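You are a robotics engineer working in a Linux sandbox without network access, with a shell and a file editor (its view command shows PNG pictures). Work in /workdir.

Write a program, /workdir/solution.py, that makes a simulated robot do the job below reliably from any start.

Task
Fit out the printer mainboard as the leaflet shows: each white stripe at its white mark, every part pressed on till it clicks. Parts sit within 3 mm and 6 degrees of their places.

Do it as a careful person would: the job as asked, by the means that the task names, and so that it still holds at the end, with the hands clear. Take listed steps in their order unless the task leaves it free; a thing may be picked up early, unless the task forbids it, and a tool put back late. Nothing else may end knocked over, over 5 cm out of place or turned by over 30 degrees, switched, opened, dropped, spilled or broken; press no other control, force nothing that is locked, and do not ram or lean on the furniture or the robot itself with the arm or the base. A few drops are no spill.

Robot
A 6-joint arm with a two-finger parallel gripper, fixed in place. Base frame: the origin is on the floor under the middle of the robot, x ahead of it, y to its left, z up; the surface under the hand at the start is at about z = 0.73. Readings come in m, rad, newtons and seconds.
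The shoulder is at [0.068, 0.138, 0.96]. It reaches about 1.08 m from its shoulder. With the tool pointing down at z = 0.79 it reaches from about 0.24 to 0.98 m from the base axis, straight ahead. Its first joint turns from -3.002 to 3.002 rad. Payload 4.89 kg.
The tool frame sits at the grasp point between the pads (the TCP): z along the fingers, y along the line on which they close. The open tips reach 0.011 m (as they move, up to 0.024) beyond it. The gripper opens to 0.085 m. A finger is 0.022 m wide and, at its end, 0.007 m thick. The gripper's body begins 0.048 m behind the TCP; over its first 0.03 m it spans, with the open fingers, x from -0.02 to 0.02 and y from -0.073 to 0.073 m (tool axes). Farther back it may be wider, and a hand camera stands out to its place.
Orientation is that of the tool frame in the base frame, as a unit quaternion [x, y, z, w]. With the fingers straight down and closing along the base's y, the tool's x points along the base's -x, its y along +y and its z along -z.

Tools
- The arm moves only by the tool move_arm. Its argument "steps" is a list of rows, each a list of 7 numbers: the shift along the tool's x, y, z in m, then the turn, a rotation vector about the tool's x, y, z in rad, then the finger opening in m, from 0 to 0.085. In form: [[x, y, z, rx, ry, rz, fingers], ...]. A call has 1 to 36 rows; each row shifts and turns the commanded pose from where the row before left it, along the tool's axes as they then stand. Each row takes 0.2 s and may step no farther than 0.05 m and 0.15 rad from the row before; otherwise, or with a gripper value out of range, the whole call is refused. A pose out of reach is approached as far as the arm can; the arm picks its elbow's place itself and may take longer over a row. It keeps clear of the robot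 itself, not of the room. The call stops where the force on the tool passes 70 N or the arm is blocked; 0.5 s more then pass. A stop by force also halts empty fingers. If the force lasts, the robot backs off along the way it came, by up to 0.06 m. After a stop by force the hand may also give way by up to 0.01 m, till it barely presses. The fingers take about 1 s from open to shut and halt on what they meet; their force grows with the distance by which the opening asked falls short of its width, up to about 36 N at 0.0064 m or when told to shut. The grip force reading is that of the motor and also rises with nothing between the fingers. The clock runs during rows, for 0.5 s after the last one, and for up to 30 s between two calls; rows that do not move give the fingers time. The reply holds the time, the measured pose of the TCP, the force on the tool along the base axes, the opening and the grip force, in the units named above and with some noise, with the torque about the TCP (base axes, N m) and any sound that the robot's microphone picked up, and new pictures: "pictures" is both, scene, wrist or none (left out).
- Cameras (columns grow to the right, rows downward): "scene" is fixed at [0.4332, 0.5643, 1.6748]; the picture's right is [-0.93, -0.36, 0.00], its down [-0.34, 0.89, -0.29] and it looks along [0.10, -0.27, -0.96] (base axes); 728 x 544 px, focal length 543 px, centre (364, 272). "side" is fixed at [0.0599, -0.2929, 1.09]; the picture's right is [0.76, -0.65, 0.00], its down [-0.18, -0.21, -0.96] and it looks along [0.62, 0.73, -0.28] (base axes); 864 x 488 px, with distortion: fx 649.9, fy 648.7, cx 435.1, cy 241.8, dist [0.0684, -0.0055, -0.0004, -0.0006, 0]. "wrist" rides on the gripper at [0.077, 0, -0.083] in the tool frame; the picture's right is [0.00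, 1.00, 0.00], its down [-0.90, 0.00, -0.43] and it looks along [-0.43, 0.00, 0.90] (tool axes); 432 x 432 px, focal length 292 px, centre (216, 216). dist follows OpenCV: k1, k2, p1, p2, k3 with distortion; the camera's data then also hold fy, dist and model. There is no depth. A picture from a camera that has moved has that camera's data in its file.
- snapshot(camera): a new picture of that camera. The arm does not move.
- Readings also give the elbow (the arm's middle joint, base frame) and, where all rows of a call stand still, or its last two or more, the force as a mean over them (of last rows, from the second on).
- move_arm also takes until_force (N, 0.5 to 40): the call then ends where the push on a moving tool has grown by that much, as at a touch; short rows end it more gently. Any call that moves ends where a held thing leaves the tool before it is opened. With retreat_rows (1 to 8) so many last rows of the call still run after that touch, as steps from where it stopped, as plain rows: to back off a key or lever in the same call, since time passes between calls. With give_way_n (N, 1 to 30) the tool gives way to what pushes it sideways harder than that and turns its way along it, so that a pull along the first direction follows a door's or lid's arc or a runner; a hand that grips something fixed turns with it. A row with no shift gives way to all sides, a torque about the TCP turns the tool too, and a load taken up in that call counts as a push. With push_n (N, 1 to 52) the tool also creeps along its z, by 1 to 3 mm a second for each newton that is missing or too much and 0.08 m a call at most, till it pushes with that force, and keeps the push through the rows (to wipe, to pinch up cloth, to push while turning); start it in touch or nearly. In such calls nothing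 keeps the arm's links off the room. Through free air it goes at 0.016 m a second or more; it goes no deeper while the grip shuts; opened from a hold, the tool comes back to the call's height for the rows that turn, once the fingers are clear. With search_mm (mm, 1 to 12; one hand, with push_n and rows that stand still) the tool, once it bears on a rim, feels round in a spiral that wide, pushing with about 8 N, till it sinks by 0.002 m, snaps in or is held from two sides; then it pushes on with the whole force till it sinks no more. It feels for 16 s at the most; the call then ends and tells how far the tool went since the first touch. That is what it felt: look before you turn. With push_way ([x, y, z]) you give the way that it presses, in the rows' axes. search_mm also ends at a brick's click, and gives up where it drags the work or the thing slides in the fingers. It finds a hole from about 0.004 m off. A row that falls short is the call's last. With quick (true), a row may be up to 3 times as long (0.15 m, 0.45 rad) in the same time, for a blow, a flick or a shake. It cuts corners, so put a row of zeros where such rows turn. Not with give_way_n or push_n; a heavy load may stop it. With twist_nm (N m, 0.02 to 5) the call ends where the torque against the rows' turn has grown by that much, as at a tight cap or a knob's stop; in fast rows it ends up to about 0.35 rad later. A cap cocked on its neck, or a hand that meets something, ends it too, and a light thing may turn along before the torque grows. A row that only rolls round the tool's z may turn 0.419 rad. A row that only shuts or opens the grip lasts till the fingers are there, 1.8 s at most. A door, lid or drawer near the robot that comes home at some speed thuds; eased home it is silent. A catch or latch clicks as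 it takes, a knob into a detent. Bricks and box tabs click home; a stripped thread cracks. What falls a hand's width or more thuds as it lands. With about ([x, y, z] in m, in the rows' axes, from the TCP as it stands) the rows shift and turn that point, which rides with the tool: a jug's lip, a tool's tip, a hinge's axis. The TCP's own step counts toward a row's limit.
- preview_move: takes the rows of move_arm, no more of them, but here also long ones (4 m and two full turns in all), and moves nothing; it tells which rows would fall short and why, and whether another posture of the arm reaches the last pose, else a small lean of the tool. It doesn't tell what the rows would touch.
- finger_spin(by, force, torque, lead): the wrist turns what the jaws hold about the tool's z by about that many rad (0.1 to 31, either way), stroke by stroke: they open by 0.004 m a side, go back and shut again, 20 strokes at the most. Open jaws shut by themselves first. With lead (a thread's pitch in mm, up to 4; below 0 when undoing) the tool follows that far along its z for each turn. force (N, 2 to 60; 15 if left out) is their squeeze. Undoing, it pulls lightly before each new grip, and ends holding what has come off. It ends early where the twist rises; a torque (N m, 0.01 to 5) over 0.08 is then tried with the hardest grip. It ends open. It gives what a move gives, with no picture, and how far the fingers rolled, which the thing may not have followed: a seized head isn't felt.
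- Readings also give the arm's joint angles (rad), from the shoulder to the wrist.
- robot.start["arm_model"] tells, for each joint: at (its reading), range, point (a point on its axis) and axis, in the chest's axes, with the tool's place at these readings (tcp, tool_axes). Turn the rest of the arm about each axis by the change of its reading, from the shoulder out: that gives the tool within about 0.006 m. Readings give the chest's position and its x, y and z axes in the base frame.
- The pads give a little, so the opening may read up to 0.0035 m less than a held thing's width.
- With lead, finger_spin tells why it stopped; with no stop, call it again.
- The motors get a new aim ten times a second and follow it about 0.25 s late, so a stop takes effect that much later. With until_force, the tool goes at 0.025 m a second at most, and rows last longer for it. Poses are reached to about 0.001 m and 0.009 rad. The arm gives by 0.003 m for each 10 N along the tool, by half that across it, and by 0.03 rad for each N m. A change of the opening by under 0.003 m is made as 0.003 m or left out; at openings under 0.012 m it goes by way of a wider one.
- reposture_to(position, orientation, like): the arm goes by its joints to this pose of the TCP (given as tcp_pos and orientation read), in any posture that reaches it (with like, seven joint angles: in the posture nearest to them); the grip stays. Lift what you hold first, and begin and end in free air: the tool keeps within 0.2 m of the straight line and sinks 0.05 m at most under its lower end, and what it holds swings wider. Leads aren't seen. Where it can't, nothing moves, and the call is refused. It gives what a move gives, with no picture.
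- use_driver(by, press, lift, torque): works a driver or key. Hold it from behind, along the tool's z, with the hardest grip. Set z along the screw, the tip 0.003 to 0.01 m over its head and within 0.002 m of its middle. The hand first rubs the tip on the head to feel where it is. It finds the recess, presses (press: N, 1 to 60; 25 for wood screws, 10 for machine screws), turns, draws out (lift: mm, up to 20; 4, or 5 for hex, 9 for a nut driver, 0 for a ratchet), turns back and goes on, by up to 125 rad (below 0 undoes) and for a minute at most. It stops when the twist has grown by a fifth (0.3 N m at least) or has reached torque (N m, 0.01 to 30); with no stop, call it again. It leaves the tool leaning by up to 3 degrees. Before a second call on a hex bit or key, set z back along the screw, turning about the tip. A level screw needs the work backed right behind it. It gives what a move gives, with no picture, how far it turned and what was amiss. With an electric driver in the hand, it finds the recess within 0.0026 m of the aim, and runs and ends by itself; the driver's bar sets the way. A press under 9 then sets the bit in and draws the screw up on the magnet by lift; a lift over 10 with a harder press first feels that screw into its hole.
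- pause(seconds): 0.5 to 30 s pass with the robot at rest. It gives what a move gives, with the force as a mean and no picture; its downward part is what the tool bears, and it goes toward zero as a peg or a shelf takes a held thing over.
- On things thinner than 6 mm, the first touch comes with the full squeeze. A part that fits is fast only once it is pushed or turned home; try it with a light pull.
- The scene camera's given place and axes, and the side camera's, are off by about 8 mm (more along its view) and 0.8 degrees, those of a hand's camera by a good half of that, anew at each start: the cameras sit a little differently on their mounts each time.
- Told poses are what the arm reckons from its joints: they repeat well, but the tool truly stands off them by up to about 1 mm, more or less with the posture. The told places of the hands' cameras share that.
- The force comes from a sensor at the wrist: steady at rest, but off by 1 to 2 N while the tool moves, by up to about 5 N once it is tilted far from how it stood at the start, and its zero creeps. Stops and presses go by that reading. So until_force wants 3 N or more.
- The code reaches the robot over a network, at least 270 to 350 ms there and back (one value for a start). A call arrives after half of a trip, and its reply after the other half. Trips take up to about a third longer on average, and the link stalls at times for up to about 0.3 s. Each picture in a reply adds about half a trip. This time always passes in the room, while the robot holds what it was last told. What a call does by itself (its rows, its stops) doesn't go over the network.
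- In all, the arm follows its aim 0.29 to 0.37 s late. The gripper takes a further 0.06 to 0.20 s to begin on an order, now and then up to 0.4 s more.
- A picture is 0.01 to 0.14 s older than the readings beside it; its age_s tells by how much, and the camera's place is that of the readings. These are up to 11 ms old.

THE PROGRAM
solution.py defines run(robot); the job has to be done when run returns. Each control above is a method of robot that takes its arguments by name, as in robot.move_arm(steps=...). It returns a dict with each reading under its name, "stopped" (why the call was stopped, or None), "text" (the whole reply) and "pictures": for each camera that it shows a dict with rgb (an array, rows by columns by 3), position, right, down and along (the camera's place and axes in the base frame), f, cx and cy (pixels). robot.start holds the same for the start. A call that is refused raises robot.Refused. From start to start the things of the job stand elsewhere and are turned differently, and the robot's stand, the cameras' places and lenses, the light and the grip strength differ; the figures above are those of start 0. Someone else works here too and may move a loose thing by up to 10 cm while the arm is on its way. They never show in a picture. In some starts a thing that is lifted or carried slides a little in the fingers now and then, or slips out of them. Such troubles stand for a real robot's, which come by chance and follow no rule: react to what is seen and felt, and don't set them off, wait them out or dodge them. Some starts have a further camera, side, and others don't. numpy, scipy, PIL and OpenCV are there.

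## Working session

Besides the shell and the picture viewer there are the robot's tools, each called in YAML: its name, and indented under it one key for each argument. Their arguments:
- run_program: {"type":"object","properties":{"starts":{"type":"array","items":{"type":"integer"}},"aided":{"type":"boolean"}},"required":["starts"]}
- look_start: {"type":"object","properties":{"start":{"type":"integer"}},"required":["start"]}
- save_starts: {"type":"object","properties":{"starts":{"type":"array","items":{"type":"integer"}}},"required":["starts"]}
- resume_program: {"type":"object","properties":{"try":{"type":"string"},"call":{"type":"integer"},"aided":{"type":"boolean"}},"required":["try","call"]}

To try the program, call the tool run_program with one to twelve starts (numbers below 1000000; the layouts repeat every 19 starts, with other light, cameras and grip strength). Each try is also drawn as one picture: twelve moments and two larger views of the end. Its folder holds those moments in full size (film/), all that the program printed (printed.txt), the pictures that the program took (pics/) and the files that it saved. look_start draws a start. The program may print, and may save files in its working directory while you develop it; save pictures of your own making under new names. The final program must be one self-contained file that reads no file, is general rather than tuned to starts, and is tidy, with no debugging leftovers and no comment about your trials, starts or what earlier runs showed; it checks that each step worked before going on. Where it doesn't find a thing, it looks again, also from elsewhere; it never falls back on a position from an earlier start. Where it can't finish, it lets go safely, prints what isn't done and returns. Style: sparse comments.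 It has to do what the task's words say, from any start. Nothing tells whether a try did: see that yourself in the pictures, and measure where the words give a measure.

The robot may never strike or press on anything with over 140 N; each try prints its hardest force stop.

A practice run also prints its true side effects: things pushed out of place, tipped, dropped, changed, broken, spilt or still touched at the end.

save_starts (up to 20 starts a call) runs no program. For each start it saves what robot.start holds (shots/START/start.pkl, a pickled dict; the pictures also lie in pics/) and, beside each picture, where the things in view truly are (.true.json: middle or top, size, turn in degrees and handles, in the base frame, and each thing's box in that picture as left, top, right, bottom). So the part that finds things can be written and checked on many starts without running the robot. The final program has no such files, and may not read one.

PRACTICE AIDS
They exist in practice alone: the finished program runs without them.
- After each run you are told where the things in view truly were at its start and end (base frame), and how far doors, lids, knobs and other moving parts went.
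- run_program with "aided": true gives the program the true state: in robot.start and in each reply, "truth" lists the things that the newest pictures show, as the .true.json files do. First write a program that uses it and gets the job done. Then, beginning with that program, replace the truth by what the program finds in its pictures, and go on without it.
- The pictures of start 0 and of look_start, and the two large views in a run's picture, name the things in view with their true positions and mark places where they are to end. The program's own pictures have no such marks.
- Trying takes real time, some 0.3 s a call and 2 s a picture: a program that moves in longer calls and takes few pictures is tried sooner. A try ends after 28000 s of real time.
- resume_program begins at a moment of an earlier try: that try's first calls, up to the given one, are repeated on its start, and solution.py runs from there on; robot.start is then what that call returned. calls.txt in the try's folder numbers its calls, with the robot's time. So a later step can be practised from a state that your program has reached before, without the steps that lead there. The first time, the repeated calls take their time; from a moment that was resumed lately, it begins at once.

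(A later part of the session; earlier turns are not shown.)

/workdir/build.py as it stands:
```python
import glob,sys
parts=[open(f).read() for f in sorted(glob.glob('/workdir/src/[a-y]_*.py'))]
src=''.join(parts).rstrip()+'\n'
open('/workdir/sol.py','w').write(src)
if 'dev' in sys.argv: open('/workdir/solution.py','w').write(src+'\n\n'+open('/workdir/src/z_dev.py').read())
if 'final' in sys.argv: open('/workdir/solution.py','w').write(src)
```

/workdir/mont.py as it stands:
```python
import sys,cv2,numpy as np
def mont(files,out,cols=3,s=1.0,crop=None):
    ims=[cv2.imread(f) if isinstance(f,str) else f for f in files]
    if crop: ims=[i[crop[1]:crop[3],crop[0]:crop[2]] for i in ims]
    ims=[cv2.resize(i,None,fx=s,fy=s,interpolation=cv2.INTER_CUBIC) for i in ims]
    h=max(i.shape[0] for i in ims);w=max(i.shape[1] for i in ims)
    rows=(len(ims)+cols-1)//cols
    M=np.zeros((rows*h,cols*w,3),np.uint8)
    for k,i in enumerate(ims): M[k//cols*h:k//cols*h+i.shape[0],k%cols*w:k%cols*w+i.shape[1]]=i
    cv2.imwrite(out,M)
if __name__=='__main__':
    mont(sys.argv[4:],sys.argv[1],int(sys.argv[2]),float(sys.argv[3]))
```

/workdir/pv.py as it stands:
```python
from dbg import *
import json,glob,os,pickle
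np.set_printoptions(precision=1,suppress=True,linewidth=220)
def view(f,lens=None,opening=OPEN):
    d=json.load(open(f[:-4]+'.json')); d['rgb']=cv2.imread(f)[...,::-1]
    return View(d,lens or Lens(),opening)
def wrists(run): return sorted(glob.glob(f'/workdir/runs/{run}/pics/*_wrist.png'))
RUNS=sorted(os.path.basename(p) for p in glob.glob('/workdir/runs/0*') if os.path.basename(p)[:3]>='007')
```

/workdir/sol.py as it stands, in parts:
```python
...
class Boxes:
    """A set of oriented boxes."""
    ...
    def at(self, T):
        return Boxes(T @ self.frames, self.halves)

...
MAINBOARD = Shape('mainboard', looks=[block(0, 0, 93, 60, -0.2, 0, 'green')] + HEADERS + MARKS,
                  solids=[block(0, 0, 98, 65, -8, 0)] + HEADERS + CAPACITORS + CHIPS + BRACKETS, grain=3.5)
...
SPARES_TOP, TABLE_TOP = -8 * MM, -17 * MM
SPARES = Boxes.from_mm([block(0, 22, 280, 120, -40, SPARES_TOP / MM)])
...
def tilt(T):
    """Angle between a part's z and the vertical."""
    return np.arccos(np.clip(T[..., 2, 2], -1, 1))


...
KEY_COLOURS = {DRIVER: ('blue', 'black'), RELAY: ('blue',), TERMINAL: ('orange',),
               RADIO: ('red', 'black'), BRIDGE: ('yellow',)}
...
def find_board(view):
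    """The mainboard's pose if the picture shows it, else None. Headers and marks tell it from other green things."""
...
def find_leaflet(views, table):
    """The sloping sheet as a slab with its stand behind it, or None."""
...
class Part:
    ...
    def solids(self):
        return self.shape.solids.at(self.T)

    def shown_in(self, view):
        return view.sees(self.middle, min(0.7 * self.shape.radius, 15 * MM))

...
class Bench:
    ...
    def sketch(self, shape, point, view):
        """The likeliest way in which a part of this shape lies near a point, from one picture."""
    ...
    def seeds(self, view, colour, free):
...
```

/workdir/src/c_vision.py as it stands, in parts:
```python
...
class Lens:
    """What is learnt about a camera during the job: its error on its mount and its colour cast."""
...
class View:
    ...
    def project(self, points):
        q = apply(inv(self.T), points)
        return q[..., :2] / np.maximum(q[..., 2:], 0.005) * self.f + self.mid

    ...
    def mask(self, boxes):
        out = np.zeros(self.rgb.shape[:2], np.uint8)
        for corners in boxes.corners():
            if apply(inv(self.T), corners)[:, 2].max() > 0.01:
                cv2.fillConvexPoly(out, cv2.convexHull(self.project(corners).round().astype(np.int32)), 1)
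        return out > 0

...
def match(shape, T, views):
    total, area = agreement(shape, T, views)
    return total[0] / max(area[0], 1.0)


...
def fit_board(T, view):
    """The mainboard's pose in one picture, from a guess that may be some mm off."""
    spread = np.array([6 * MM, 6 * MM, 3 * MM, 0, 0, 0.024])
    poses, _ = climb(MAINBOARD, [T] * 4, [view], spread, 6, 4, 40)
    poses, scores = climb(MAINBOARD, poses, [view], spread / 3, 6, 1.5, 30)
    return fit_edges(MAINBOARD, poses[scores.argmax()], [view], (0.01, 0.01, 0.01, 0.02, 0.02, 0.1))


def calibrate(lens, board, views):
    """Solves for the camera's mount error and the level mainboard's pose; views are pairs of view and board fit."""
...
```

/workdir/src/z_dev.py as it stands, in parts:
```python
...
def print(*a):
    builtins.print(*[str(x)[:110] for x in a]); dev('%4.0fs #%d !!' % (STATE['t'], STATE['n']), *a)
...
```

View /workdir/m1.png

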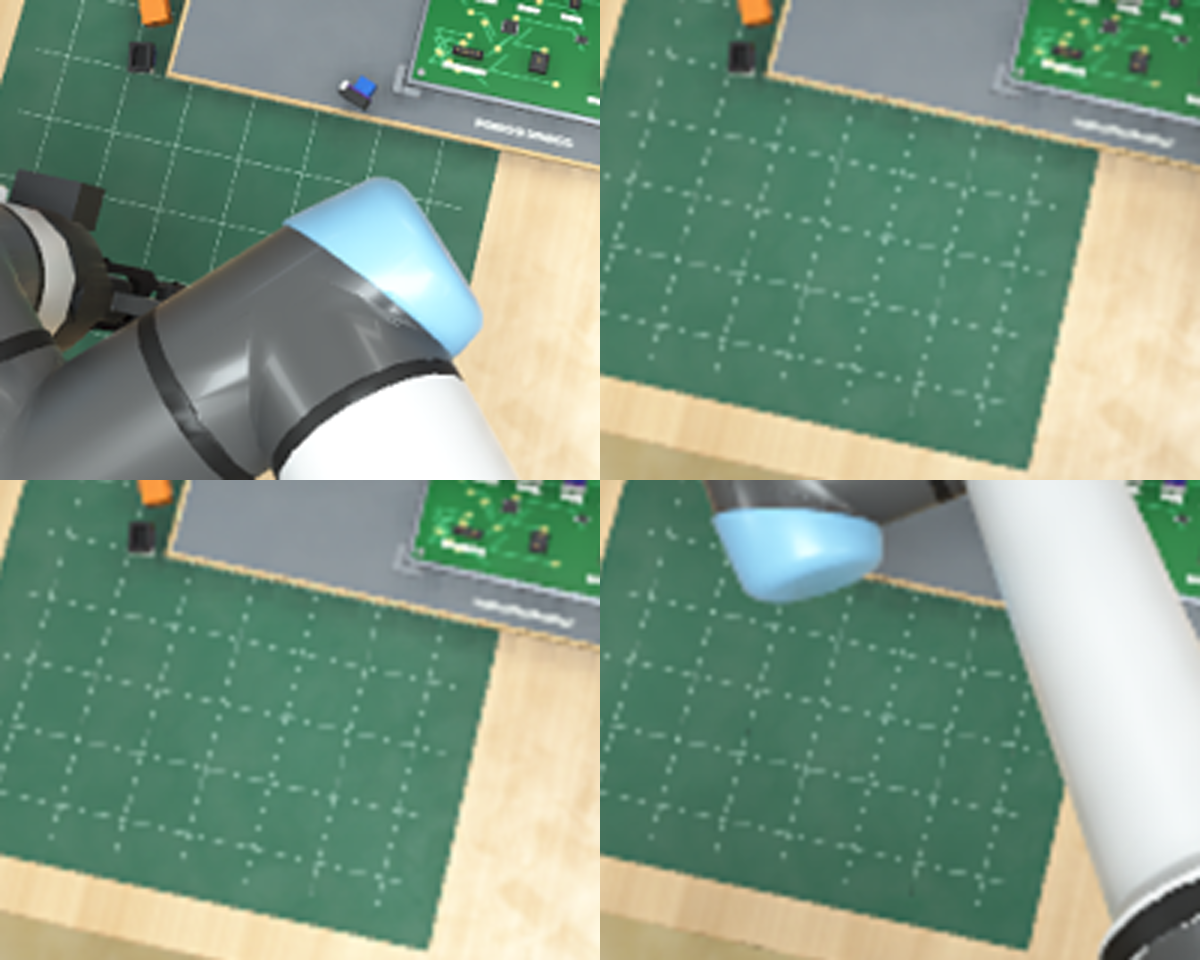

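```bash
cd /workdir && cat src/c_*.py | head -330; ls src
```

```text
# ---------------------------------------------------------------- pictures

SHADES = ('black', 'white', 'blue', 'purple', 'orange', 'red', 'yellow', 'green',
          'metal', 'port', 'screw', 'print', 'hollow')
NO_SHARP_EDGE = ('screw', 'print', 'hollow')


def ramp(value, low, high):
    return np.clip((value - low) / (high - low), 0, 1)


class Lens:
    """What is learnt about a camera during the job: its error on its mount and its colour cast."""

    def __init__(self):
        self.error, self.cast = np.eye(4), np.ones(3, np.float32)


class View:
    """A picture of the wrist camera."""

    def __init__(self, picture, lens, opening):
        self.rgb, self.lens = picture['rgb'].astype(np.float32), lens
        axes = np.array([picture['right'], picture['down'], picture['along']]).T
        self.told = pose(Rotation.from_matrix(axes).as_matrix(), picture['position'])
        self.f, self.mid = picture['f'], np.array([picture['cx'], picture['cy']]) - 0.5
        self.size = np.array(self.rgb.shape[1::-1])
        self.tool = self.told @ inv(CAMERA)
        self.hand = (fingers(opening) + hand_body(opening)[:3]).at(self.tool)
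        self.maps = {}

    @property
    def T(self):
        return self.told @ self.lens.error

    def project(self, points):
        q = apply(inv(self.T), points)
        return q[..., :2] / np.maximum(q[..., 2:], 0.005) * self.f + self.mid

    def rays(self, pixels):
        flat = (np.asarray(pixels) - self.mid) / self.f
        return np.concatenate([flat, np.ones_like(flat[..., :1])], -1) @ self.T[:3, :3].T

    def on_plane(self, pixels, z):
        rays = self.rays(pixels)
        return self.T[:3, 3] + rays * (z - self.T[2, 3]) / np.minimum(rays[..., 2:], -1e-3)

    def pixel_area(self, point):
        """Area that a pixel covers at that point, across the ray."""
        q = apply(inv(self.T), point)
        return q[2] ** 3 / norm(q) / self.f ** 2

    def mask(self, boxes):
        out = np.zeros(self.rgb.shape[:2], np.uint8)
        for corners in boxes.corners():
            if apply(inv(self.T), corners)[:, 2].max() > 0.01:
                cv2.fillConvexPoly(out, cv2.convexHull(self.project(corners).round().astype(np.int32)), 1)
        return out > 0

    @cached_property
    def hidden(self):
        return self.mask(self.hand.grown(1.5 * MM))

    def sees(self, point, radius=0.0):
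        pixels = self.project(point + radius * np.array([X, -X, Y, -Y])).round().astype(int)
        return bool(((pixels >= 0) & (pixels < self.size)).all() and not self.hidden[pixels[:, 1], pixels[:, 0]].any())

    @cached_property
    def colour(self):
        """How far each pixel has each colour, from 0 to 1."""
        smooth = cv2.GaussianBlur(self.rgb / self.lens.cast, (0, 0), 0.8)
        hue, sat, val = cv2.split(cv2.cvtColor(smooth + 3, cv2.COLOR_RGB2HSV))
        plain = (sat < 0.15) & (val > 45) & (val < 200) & ~self.hidden
        level = val / (np.median(val[plain]) if plain.sum() > 3000 else 100)

        def tinted(low, high, least):
            off = abs((hue - (low + high) / 2 + 180) % 360 - 180) - (high - low) / 2
            return ramp(off, 5, -3) * ramp(sat, least - 0.08, least + 0.08) * ramp(val, 14, 26)

        c = dict(blue=tinted(195, 238, 0.4), purple=tinted(245, 300, 0.35), orange=tinted(13, 27, 0.58),
                 red=tinted(345, 369, 0.38), yellow=tinted(42, 62, 0.72), green=tinted(100, 160, 0.2),
                 pink=tinted(305, 345, 0.3), straw=tinted(44, 66, 0.45))
        c['orange'] = np.maximum(c['orange'], tinted(13, 41, 0.62) * ramp(self.rgb[..., 0], 235, 250))
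        grey = ramp(sat, 0.42, 0.26)
        dull = np.maximum(grey, ramp(sat, 0.62, 0.5) * (hue < 60))
        c['black'] = np.maximum(ramp(level, 0.68, 0.44) * dull, ramp(val, 30, 16))
        c['white'] = ramp(level, 1.0, 1.35) * ramp(sat, 0.32, 0.2)
        c['metal'] = grey * (1 - c['black'])
        c['screw'] = ramp(sat, 0.7, 0.45)
        c['port'] = c['screw'] * ramp(level, 1.3, 0.9)
        c['print'] = cv2.dilate(ramp(sat, 0.62, 0.4) * ramp(level, 1.0, 1.3), np.ones((5, 5)))
        c['hollow'] = ramp(val / cv2.dilate(val * (sat > 0.6), np.ones((25, 25))).clip(1), 0.55, 0.3)
        return c

    def evidence(self, blur, held):
        """For each shade, how much each pixel speaks for it (positive) or against it."""
        if (blur, held) not in self.maps:
            c = self.colour
            e = {name: 2 * c[name] - 1 for name in SHADES}
            e['white'] = 2 * c['white'] + 0.8 * c['metal'] - 1
            e['purple'] = 2 * np.maximum(c['purple'], 0.7 * np.maximum(c['black'], c['blue'])) - 1
            e['blue'] = 2 * np.maximum(c['blue'], 0.35 * c['black']) - 1
            e['metal'] = 1.5 * c['metal'] + 0.6 * c['black'] - 1
            e['hollow'] = np.maximum(2.2 * c['hollow'], 1.3 * np.maximum(c['orange'], c['blue'])) - 1
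            e['print'] = 1.6 * c['print'] - 1 + 0.8 * np.maximum(c['blue'], cv2.blur(c['blue'], (9, 9)))
            maps = []
            for name in SHADES:
                layer = e[name].astype(np.float32)
                if name == 'black' or not held:
                    layer[self.hidden] = 0
                maps.append(np.pad(cv2.GaussianBlur(layer, (0, 0), blur), 1))
            self.maps[blur, held] = np.array(maps)
        return self.maps[blur, held]


def agreement(shape, poses, views, blur=0.7, held=False):
    """How well the pictures show the shape at each pose: the evidence summed over its pixels, and their number."""
    points, shades, shown = shape.skin
    poses = np.reshape(poses, (-1, 4, 4))
    total, area = np.zeros(len(poses)), np.zeros(len(poses))
    for view in views:
        maps = view.evidence(blur, held)
        rel = (inv(view.T) @ poses).astype(np.float32)
        middle = rel[:, :3, :3] @ shape.centre + rel[:, :3, 3]
        facing = (-np.einsum('nij,ni->nj', rel[:, :3, :3], middle) @ DIRECTIONS.T).argmax(1)
        scale = view.f ** 2 * norm(middle) / np.maximum(middle[:, 2], 0.02) ** 3
        for part in np.array_split(np.arange(len(poses)), 1 + len(poses) * len(points) // 300000):
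            q = rel[part, :3, :3] @ points.T.astype(np.float32) + rel[part, :3, 3:]
            zoom = np.float32(view.f) / np.maximum(q[:, 2], 0.005)
            u, v = [np.clip(q[:, k] * zoom + np.float32(view.mid[k] + 1.5), 0, view.size[k] + 1).astype(np.int32)
                    for k in (0, 1)]
            seen, weights = maps[shades, v, u], shown[facing[part]]
            total[part] += (seen * weights).sum(1) * scale[part]
            area[part] += ((seen != 0) * weights).sum(1) * scale[part]
    return total, area


def match(shape, T, views):
    total, area = agreement(shape, T, views)
    return total[0] / max(area[0], 1.0)


def climb(shape, poses, views, spread, rounds, blur, tries=24, held=False, axes=np.eye(3)):
    """Random local search from several poses at once; spread holds three shifts and three turns along `axes`."""
    rng = np.random.default_rng(0)
    poses = np.reshape(poses, (-1, 4, 4))
    for k in range(rounds):
        steps = rng.normal(size=(len(poses), tries, 6)) * spread * 0.3 ** (k / rounds)
        steps *= rng.random(steps.shape) < 0.6
        steps[:, 0] = 0
        trial = nudged(poses[:, None], steps @ np.kron(np.eye(2), axes.T), shape.centre)
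        scores = agreement(shape, trial, views, blur, held)[0].reshape(len(poses), -1)
        poses = trial[np.arange(len(poses)), scores.argmax(1)]
    return poses, scores.max(1)


def distinct(shape, poses, scores, count, apart):
    """The best poses that differ from each other by a turn of `apart` or by their place."""
    order, kept = np.argsort(-scores), []
    twin = pose(turn(np.pi * Z))
    middles = poses[:, :3, :3] @ shape.centre + poses[:, :3, 3]
    while len(order) and len(kept) < count:
        best = order[0]
        kept.append(best)
        off = angle_between(poses[order], poses[best])
        if shape.symmetric:
            off = np.minimum(off, angle_between(poses[order], poses[best] @ twin))
        order = order[(off > apart) | (norm(middles[order] - middles[best]) > 0.5 * shape.radius)]
    return poses[kept], scores[kept]


def find_edges(shape, T, view, reach, cover=Boxes()):
    """Pairs the shape's visible colour edges with the nearest such edges in the picture."""
    points, ways = shape.edges
    world, ways = apply(T, points), ways @ T[:3, :3].T
    eye, boxes = view.T[:3, 3], shape.looks.at(T) + view.hand + cover
    pixels, ranges = view.project(world), norm(world - eye)
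    along = view.project(world + ways * 0.1 * MM) - pixels
    keep = (norm(along) > 0.03 * MM * view.f / ranges) & ((pixels > 5) & (pixels < view.size - 6)).all(1)
    keep[keep] = (1 - boxes.cast(eye, world[keep])[0]) * ranges[keep] < 0.1 * MM
    points, world, pixels, along, ranges = points[keep], world[keep], pixels[keep], unit(along[keep]), ranges[keep]
    across = along[:, ::-1] * (1, -1)

    names = np.r_[shape.colours, ['black'] * len(view.hand), ['cover'] * len(cover), ['']]
    sides = [names[boxes.cast(eye, eye + view.rays(pixels + across * d))[1]] for d in (-1.2, -0.1, 0.1, 1.2)]
    keep = (sides[0] == sides[1]) & (sides[2] == sides[3]) & (sides[0] != sides[3])
    keep &= ~np.isin(sides[0], NO_SHARP_EDGE + ('cover',)) & ~np.isin(sides[3], NO_SHARP_EDGE + ('cover',))
    points, pixels, along, across = points[keep], pixels[keep], along[keep], across[keep]
    if not len(points):
        return points, pixels, across, np.zeros(0)

    offsets = np.arange(-reach - 1, reach + 1.01, 0.25)

    def profile(image, extra):
        at = pixels[:, None] + across[:, None] * (offsets + extra)[:, None]
        lines = [(at + along[:, None] * k).astype(np.float32) for k in (-1, 0, 1)]
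        return sum(cv2.remap(image, line, None, cv2.INTER_LINEAR) for line in lines) / 3

    before, after = profile(view.rgb, -0.75), profile(view.rgb, 0.75)
    step = norm(after - before)
    fits = np.zeros(step.shape)
    for name in set(shape.colours) - set(NO_SHARP_EDGE):
        sign = (sides[3][keep] == name) * 1.0 - (sides[0][keep] == name)
        fits += sign[:, None] * (profile(view.colour[name], 1.5) - profile(view.colour[name], -1.5))
    merit = step / (norm(after + before) / 2 + 60) * (0.1 + fits.clip(0, 1)) * np.exp(-0.5 * (offsets / reach) ** 2)
    pick = np.where(abs(offsets) <= reach, merit, -1).argmax(1)
    rows = np.arange(len(pick))
    window = step * (abs(offsets - offsets[pick, None]) <= 1)
    peak = np.maximum(window - 0.75 * window.max(1, keepdims=True), 1e-9)
    found = (peak * offsets).sum(1) / peak.sum(1)
    weight = ramp(step[rows, pick], 6, 25) * (0.2 + 0.8 * ramp(fits[rows, pick], 0, 0.4))
    return points, pixels + across * found[:, None], across, weight


def fit_edges(shape, T, views, leeway=(0.01, 0.01, 0.01, 0.3, 0.3, 0.3), axes=np.eye(3),
              reaches=(3, 2.5, 2, 1.5, 1.5), cover=Boxes()):
    """Refines a pose on edges. Returns it with the share of the edges that the pictures bear out."""
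    prior, support = T, 0.0
    stiffness = np.kron(np.eye(2), axes.T) / np.array(leeway)[:, None]
    for reach in reaches:
        pairs = [find_edges(shape, T, view, reach, cover) for view in views]
        if sum(len(pair[0]) for pair in pairs) < 10:
            return T, 0.0
        for _ in range(3):
            rows, misses, weights = [], [], []
            for view, (points, pixels, across, weight) in zip(views, pairs):
                world = apply(T, points)
                q = apply(inv(view.T), world)
                slope = np.c_[across, -(across * q[:, :2]).sum(1) / q[:, 2]] * view.f / q[:, 2:] @ view.T[:3, :3].T
                rows.append(np.c_[slope, np.cross(world - shape.middle(T), slope)])
                misses.append(((pixels - view.project(world)) * across).sum(1))
                weights.append(weight)
            rows, misses, weights = np.vstack(rows), np.concatenate(misses), np.concatenate(weights)
            trust = np.sqrt(weights / (1 + (misses / (0.3 * reach)) ** 2))
            back = np.r_[shape.middle(prior) - shape.middle(T),
                         Rotation.from_matrix(prior[:3, :3] @ T[:3, :3].T).as_rotvec()]
            step = np.linalg.lstsq(np.r_[rows * trust[:, None], stiffness],
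                                   np.r_[misses * trust, stiffness @ back], rcond=None)[0]
            T = nudged(T, step, shape.centre)
        support = np.mean(weights * np.exp(-(misses / 0.9) ** 2))
    return T, support


ORIENTATIONS = np.array([turn(np.pi * Z * k / 9) @ turn(swing(up, Z)) for up in sphere_points(110) for k in range(18)])


def lying(shape, turns):
    return np.array([pose(turn(2 * np.pi * Z * k / turns)) @ T for T in shape.rests for k in range(turns)])


def search(shape, near, views, ground, cover=Boxes()):
    """Finds a part in any pose near a point. Returns its pose and its lead over other poses, 0 if it isn't there."""
    spread = np.r_[[3 * MM] * 3, [3 * MM / shape.radius] * 3]
    level = spread * (1, 1, 1, 0, 0, 0.5)
    coarse = max(2, round(2 * MM / views[0].pixel_area(near) ** 0.5))
    resting, free = [pose(rots, near - rots @ shape.centre) for rots in (lying(shape, 24)[:, :3, :3], ORIENTATIONS)]
    free, _ = distinct(shape, free, agreement(shape, free, views, coarse)[0], 40, 0.3)
    poses, scores = climb(shape, np.r_[resting, free], views, level * (2, 2, 2, 0, 0, 1), 3, coarse, 14)
    each_rest = np.argsort(-scores[:len(resting)].reshape(-1, 24))[:, :3] + np.arange(0, len(resting), 24)[:, None]
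    resting, _ = distinct(shape, *climb(shape, poses[each_rest.ravel()], views, level, 7, 0.7, 16), 4, 0.15)
    for count, apart, size, rounds, blur in ((40, 0.3, 1, 6, coarse / 2), (16, 0.5, 0.5, 8, 0.7)):
        poses, scores = climb(shape, distinct(shape, poses, scores, count, apart)[0], views, spread * size, rounds, blur)
    poses = np.r_[resting, distinct(shape, poses, scores, 6, 0.3)[0]]
    poses, support = map(np.array, zip(*[fit_edges(shape, T, views, cover=cover) for T in poses]))
    total, area = agreement(shape, poses, views)
    afloat = ramp(abs(shape.solids.gaps(poses, ground).min(1)), 1.5 * MM, 5 * MM)
    scores = total / area.max(initial=1.0) + 0.5 * support - 0.15 * afloat
    there = scores.max() > 0.5 and support[scores.argmax()] > (0.3 if scores.max() > 0.82 else 0.42)
    poses, scores = distinct(shape, poses, scores, 2, 0.5)
    return poses[0], there * (scores[0] - scores[1] if len(scores) > 1 else 1.0)


def fit_board(T, view):
    """The mainboard's pose in one picture, from a guess that may be some mm off."""
    spread = np.array([6 * MM, 6 * MM, 3 * MM, 0, 0, 0.024])
    poses, _ = climb(MAINBOARD, [T] * 4, [view], spread, 6, 4, 40)
    poses, scores = climb(MAINBOARD, poses, [view], spread / 3, 6, 1.5, 30)
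    return fit_edges(MAINBOARD, poses[scores.argmax()], [view], (0.01, 0.01, 0.01, 0.02, 0.02, 0.1))


def calibrate(lens, board, views):
    """Solves for the camera's mount error and the level mainboard's pose; views are pairs of view and board fit."""
    pairs = [find_edges(MAINBOARD, T, view, 1.5) for view, T in views]
    board = nudged(board, np.r_[0, 0, 0, swing(board[:3, 2], Z)], np.zeros(3))

    def unpack(x):
        lens.error = pose(turn(x[3:6]), x[:3])
        return nudged(board, np.r_[x[6:9], 0, 0, x[9]], np.zeros(3))

    def misses(x):
        T = unpack(x)
        return np.concatenate([((view.project(apply(T, points)) - pixels) * across).sum(1) * np.sqrt(weight)
                               for (view, _), (points, pixels, across, weight) in zip(views, pairs)] + [x[:6] / 0.005])

    best = least_squares(misses, np.zeros(10), loss='soft_l1', f_scale=0.5, x_scale=0.001)
    return unpack(best.x)


a_geom.py
b_shapes.py
c_vision.py
d_arm.py
e_bench.py
f_plan.py
g_job.py
z_dev.py
```

```bash
cd /workdir && cat > t_771.py <<'E'
from pv import *
from mont import mont
run='013_start771340'
ims=[]
for n in ['016','017','025','188','189','195','196','197','203','209','210','211','305','306','307','311']:
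    f=f'runs/{run}/pics/{n}_wrist.png'
    im=cv2.imread(f); cv2.putText(im,n,(5,20),0,0.7,(0,0,255),2); ims.append(im)
mont(ims,'/workdir/m1.png',4,0.8)
E
python3 t_771.py; cat t_setup.py; cat dbg.py | head -60
```

```text
from pv import *
import sys
from multiprocessing import Pool
TRUTH={}
for k in range(19):
    d={}
    for f in glob.glob(f'shots/{k}/pics/*.true.json'):
        t=json.load(open(f))
        for x in (t if isinstance(t,list) else t.get('things',t)):
            if x['name']!='stepper driver': d[x['name']]=x
    TRUTH[k]=d
if not os.path.exists('lay.pkl'):
    for r in RUNS:
        k=int(r.split('start')[1])%19
        if os.path.exists(f'runs/{r}/log.pkl'):
            for _,_,rep in pickle.load(open(f'runs/{r}/log.pkl','rb'))[0][:16]:
                for x in rep.get('truth',[]):
                    if x['name'] in('printer mainboard','mainboard leaflet'): TRUTH[k].setdefault(x['name'],x)
    pickle.dump(TRUTH,open('lay.pkl','wb'))
TRUTH=pickle.load(open('lay.pkl','rb'))
OK={k for k in TRUTH if {'printer mainboard','mainboard leaflet'}<=set(TRUTH[k])}
def degrade(rng,level):
    s,g,c,n=rng.uniform(0.3,0.9)*level,np.exp(rng.uniform(-.25,.25)*level),1+rng.uniform(-.06,.06,3)*level,rng.uniform(0,4)*level
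    def f(im):
        if not level: return im
        return np.clip(cv2.GaussianBlur(im.astype(np.float32),(0,0),s)*g*c+rng.normal(size=im.shape)*n,0,255).astype(np.uint8)
    return f,'blur%.1f gain%.2f cast%s noise%.1f'%(s,g,(c*100-100).round(),n)
def aview(f,lens,aug):
    d=json.load(open(f[:-4]+'.json')); d['rgb']=aug(cv2.imread(f)[...,::-1]); return View(d,lens,OPEN)
def one(a):
    run,level,seed=a; start=int(run.split('start')[1]); tr=TRUTH[start%19]
    aug,txt=degrade(np.random.default_rng(seed+start),level); lens=Lens(); fs=wrists(run)
    v=aview(fs[1],lens,aug); board=find_board(v)
    if board is None: return run,txt,'NOBOARD'
    tb=np.array(tr['printer mainboard']['centre'])
    if norm(board[:2,3]-tb[:2])>0.02 or board[1,0]>-0.9: return run,txt,'WRONGBOARD'
    if start==502846: return run,txt,'board ok'
    around = v.mask(SPARES.at(board)) & ~v.mask(MAINBOARD.solids.at(board)) & ~v.hidden
    grey=np.median(v.rgb[around],0); lens.cast=grey/grey.mean(); fits=[]; sup=[]
    for f in fs[2:7]:
        v=aview(f,lens,aug); T,s=fit_board(fits[0][1] if fits else board,v); sup.append(s)
        if s>0.4: fits.append((v,T))
    if len(fits)<3: return run,txt,'NOCAL %s'%np.round(sup,2).tolist()
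    board=calibrate(lens,fits[0][1],fits)
    views=[aview(f,lens,aug) for f in fs[7:9]]
    P=matched_points(*views); n=(P[:,2]>board[2,3]+TABLE_TOP+0.02).sum()
    L=find_leaflet(views,board[2,3]+TABLE_TOP); tl=tr['mainboard leaflet']
    if not L: return run,txt,'NOLEAF n%d'%n
    F=L.frames[0]; foot=apply(F,L.halves[0]*(0,-1,1)); yaw=np.radians(tl['yaw']); R=turn(yaw*Z)
    rel=R.T@(foot-np.array(tl['centre']))*1e3
    return run,txt,(min(sup),norm(board[:3,3]-tb)*1e3,n,rel[0],rel[1],L.halves[0][0]*2e3,np.degrees(np.arccos(F[2,2])),(np.degrees(np.arctan2(F[1,0],F[0,0]))-tl['yaw']+90)%180-90)
if __name__=='__main__':
    level=float(sys.argv[1]); R=Pool(2).map(one,[(r,level,int(sys.argv[2])) for r in RUNS if r>='008' and len(wrists(r))>9 and int(r.split('start')[1])%19 in OK],1)
    print(len(R),'runs',len(OK),'layouts')
    for r in R:
        if isinstance(r[2],str): print(r)
    A=np.array([r[2] for r in R if not isinstance(r[2],str)])
    for name,col in zip('minsup boarderr npts leaf_x leaf_y width slope dyaw'.split(),A.T): print(name,np.percentile(col,[0,10,50,90,100]).round(2).tolist())
from sol import *
import sol
from mont import mont
def overlay(shape,T,v,s=3,half=55):
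    im=cv2.resize(np.clip(v.rgb[...,::-1]*1.3,0,255).astype(np.uint8),None,fx=s,fy=s,interpolation=cv2.INTER_CUBIC)
    P,_=shape.edges; W=apply(T,P); eye=v.T[:3,3]
    k=(1-shape.looks.at(T).cast(eye,W)[0])*norm(W-eye)<1e-4
    for u in v.project(W[k]): cv2.circle(im,tuple(np.round(u*s+(s-1)/2).astype(int).tolist()),1,(0,255,255) if shape is not BRIDGE else (255,0,255),-1)
    c=np.clip(v.project(shape.middle(T)),half,v.size-half)
    x,y=((c-half)*s).astype(int)
    return im[y:y+2*half*s,x:x+2*half*s]
SH={s.name:s for s in (DRIVER,TERMINAL,RADIO,RELAY,BRIDGE)}
def boxmid(sh,T): return apply(T,(sh.corners.max(0)+sh.corners.min(0))/2)
def tilt(T): return np.degrees(np.arccos(np.clip(T[2,2],-1,1)))
```

View /workdir/m1.png

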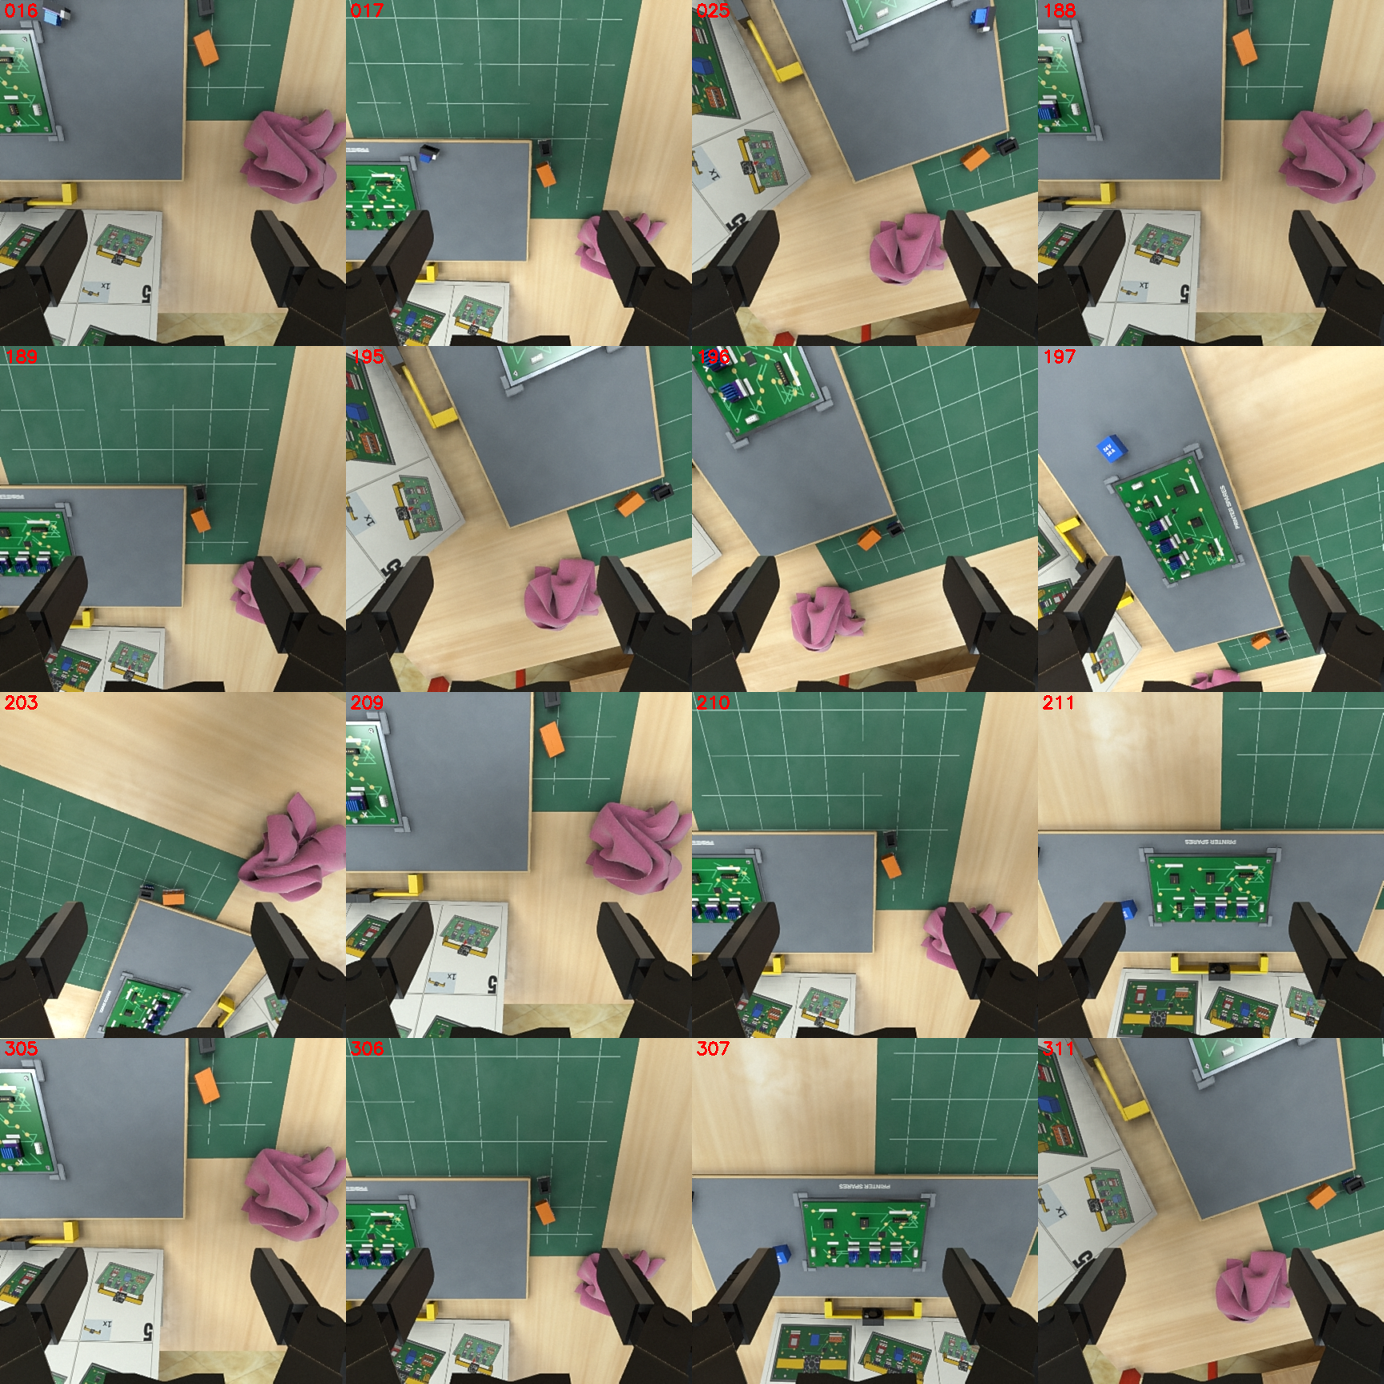

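```bash
cd /workdir && python3 build.py >/dev/null; cat > t_771.py <<'E'
from pv import *
from mont import mont
import sys
def setup(run):
    lens=Lens(); fs=wrists(run)
    v=view(fs[1],lens); board=find_board(v)
    around = v.mask(SPARES.at(board)) & ~v.mask(MAINBOARD.solids.at(board)) & ~v.hidden
    grey=np.median(v.rgb[around],0); lens.cast=grey/grey.mean(); fits=[]
    for f in fs[2:7]:
        v=view(f,lens); T,s=fit_board(fits[0][1] if fits else board,v)
        if s>0.4: fits.append((v,T))
    board=calibrate(lens,fits[0][1],fits)
    b=Bench(board); b.leaflet=find_leaflet([view(f,lens) for f in fs[7:9]],board[2,3]+TABLE_TOP) or Boxes()
    return lens,b
if __name__=='__main__':
    run='013_start771340'; lens,b=setup(run); print(b.board[:3,3]*1e3)
    ims=[]
    for n in ['017','025','026','189','195','196','197','203','210','306','311','312']:
        v=view(f'runs/{run}/pics/{n}_wrist.png',lens)
        free=~v.hidden&~v.mask(b.leaflet)
        print('---',n)
        tgt=None
        for colour in ('orange','blue','black'):
            for p in b.seeds(v,colour,free):
                if p[1]>0.45:
                    found=[b.sketch(s,p,v) for s,k in KEY_COLOURS.items() if colour in k]
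                    print(colour,p*1e3,[(q.shape.name[:6],round(match(q.shape,q.T,[v]),2),round(q.evidence*1e6),int(tilt(q.T)),q.shown_in(v)) for q in found])
        c=v.project(np.array([0.55,0.497,0.74])).astype(int); c=np.clip(c,30,400)
        cr=lambda a:cv2.resize(a[c[1]-30:c[1]+30,c[0]-30:c[0]+30],None,fx=4,fy=4,interpolation=cv2.INTER_NEAREST)
        ims+= [cr(np.clip(v.rgb[...,::-1]*1.5,0,255).astype(np.uint8)),cr(np.repeat((v.colour['black']*255).astype(np.uint8)[...,None],3,2))]
    mont(ims,'/workdir/m1.png',6,1)
E
python3 t_771.py
```

```text
[612.7 280.7 746. ]
--- 017
orange [569.4 584.3 740. ] [('termin', np.float64(0.64), 474, 92, True)]
black [528.2 576.8 740. ] [('steppe', np.float64(0.88), 387, 163, True), ('radio ', np.float64(0.57), 579, 165, True)]
--- 025
orange [568.1 582.9 740. ] [('termin', np.float64(0.4), 309, 73, True)]
blue [530.5 571.2 740. ] [('steppe', np.float64(0.61), 331, 168, True), ('bed re', np.float64(-0.18), -119, 152, True)]
black [522.7 581.3 740. ] [('steppe', np.float64(0.64), 340, 179, True), ('radio ', np.float64(0.5), 314, 68, True)]
--- 026
orange [567.5 583.7 740. ] [('termin', np.float64(0.62), 520, 85, True)]
black [524.6 582.5 740. ] [('steppe', np.float64(0.68), 318, 174, True), ('radio ', np.float64(0.44), 261, 74, True)]
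--- 189
orange [569.3 584.2 740. ] [('termin', np.float64(0.63), 435, 88, True)]
black [527.7 576.1 740. ] [('steppe', np.float64(0.92), 406, 158, True), ('radio ', np.float64(0.56), 572, 180, True)]
black [558.8 565.7 740. ] [('steppe', np.float64(0.85), 402, 136, True), ('radio ', np.float64(0.59), 542, 107, True)]
--- 195
orange [567.9 582.8 740. ] [('termin', np.float64(0.39), 305, 77, True)]
blue [529.7 570.9 740. ] [('steppe', np.float64(0.63), 334, 174, True), ('bed re', np.float64(-0.24), -160, 150, True)]
black [523.2 581.2 740. ] [('steppe', np.float64(0.7), 341, 168, True), ('radio ', np.float64(0.52), 331, 67, True)]
--- 196
orange [567.4 584.  740. ] [('termin', np.float64(0.63), 483, 74, True)]
black [525.1 582.4 740. ] [('steppe', np.float64(0.6), 314, 172, True), ('radio ', np.float64(0.47), 276, 75, True)]
--- 197
blue [524.8 558.6 749. ] [('steppe', np.float64(0.23), 54, 166, False), ('bed re', np.float64(0.2), 63, 58, False)]
--- 203
orange [571.4 579.9 740. ] [('termin', np.float64(0.59), 447, 64, True)]
black [526.9 577.8 740. ] [('steppe', np.float64(0.51), 248, 167, True), ('radio ', np.float64(0.3), 245, 84, True)]
--- 210
orange [569.8 584.6 740. ] [('termin', np.float64(0.62), 460, 90, True)]
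black [528.1 576.6 740. ] [('steppe', np.float64(0.9), 397, 165, True), ('radio ', np.float64(0.57), 585, 176, True)]
black [560.7 565.8 740. ] [('steppe', np.float64(0.92), 405, 152, True), ('radio ', np.float64(0.55), 576, 158, True)]
--- 306
orange [569.5 584.4 740. ] [('termin', np.float64(0.61), 449, 92, True)]
black [526.1 576.4 740. ] [('steppe', np.float64(0.82), 403, 165, True), ('radio ', np.float64(0.55), 564, 176, True)]
black [559.5 565.7 740. ] [('steppe', np.float64(0.85), 400, 140, True), ('radio ', np.float64(0.55), 578, 177, True)]
--- 311
orange [567.9 583.  740. ] [('termin', np.float64(0.39), 305, 78, True)]
black [523.1 581.5 740. ] [('steppe', np.float64(0.79), 344, 157, True), ('radio ', np.float64(0.53), 337, 65, True)]
--- 312
orange [567.8 584.3 740. ] [('termin', np.float64(0.7), 534, 72, True)]
black [525.  582.9 740. ] [('steppe', np.float64(0.68), 319, 169, True), ('radio ', np.float64(0.51), 300, 73, True)]
```

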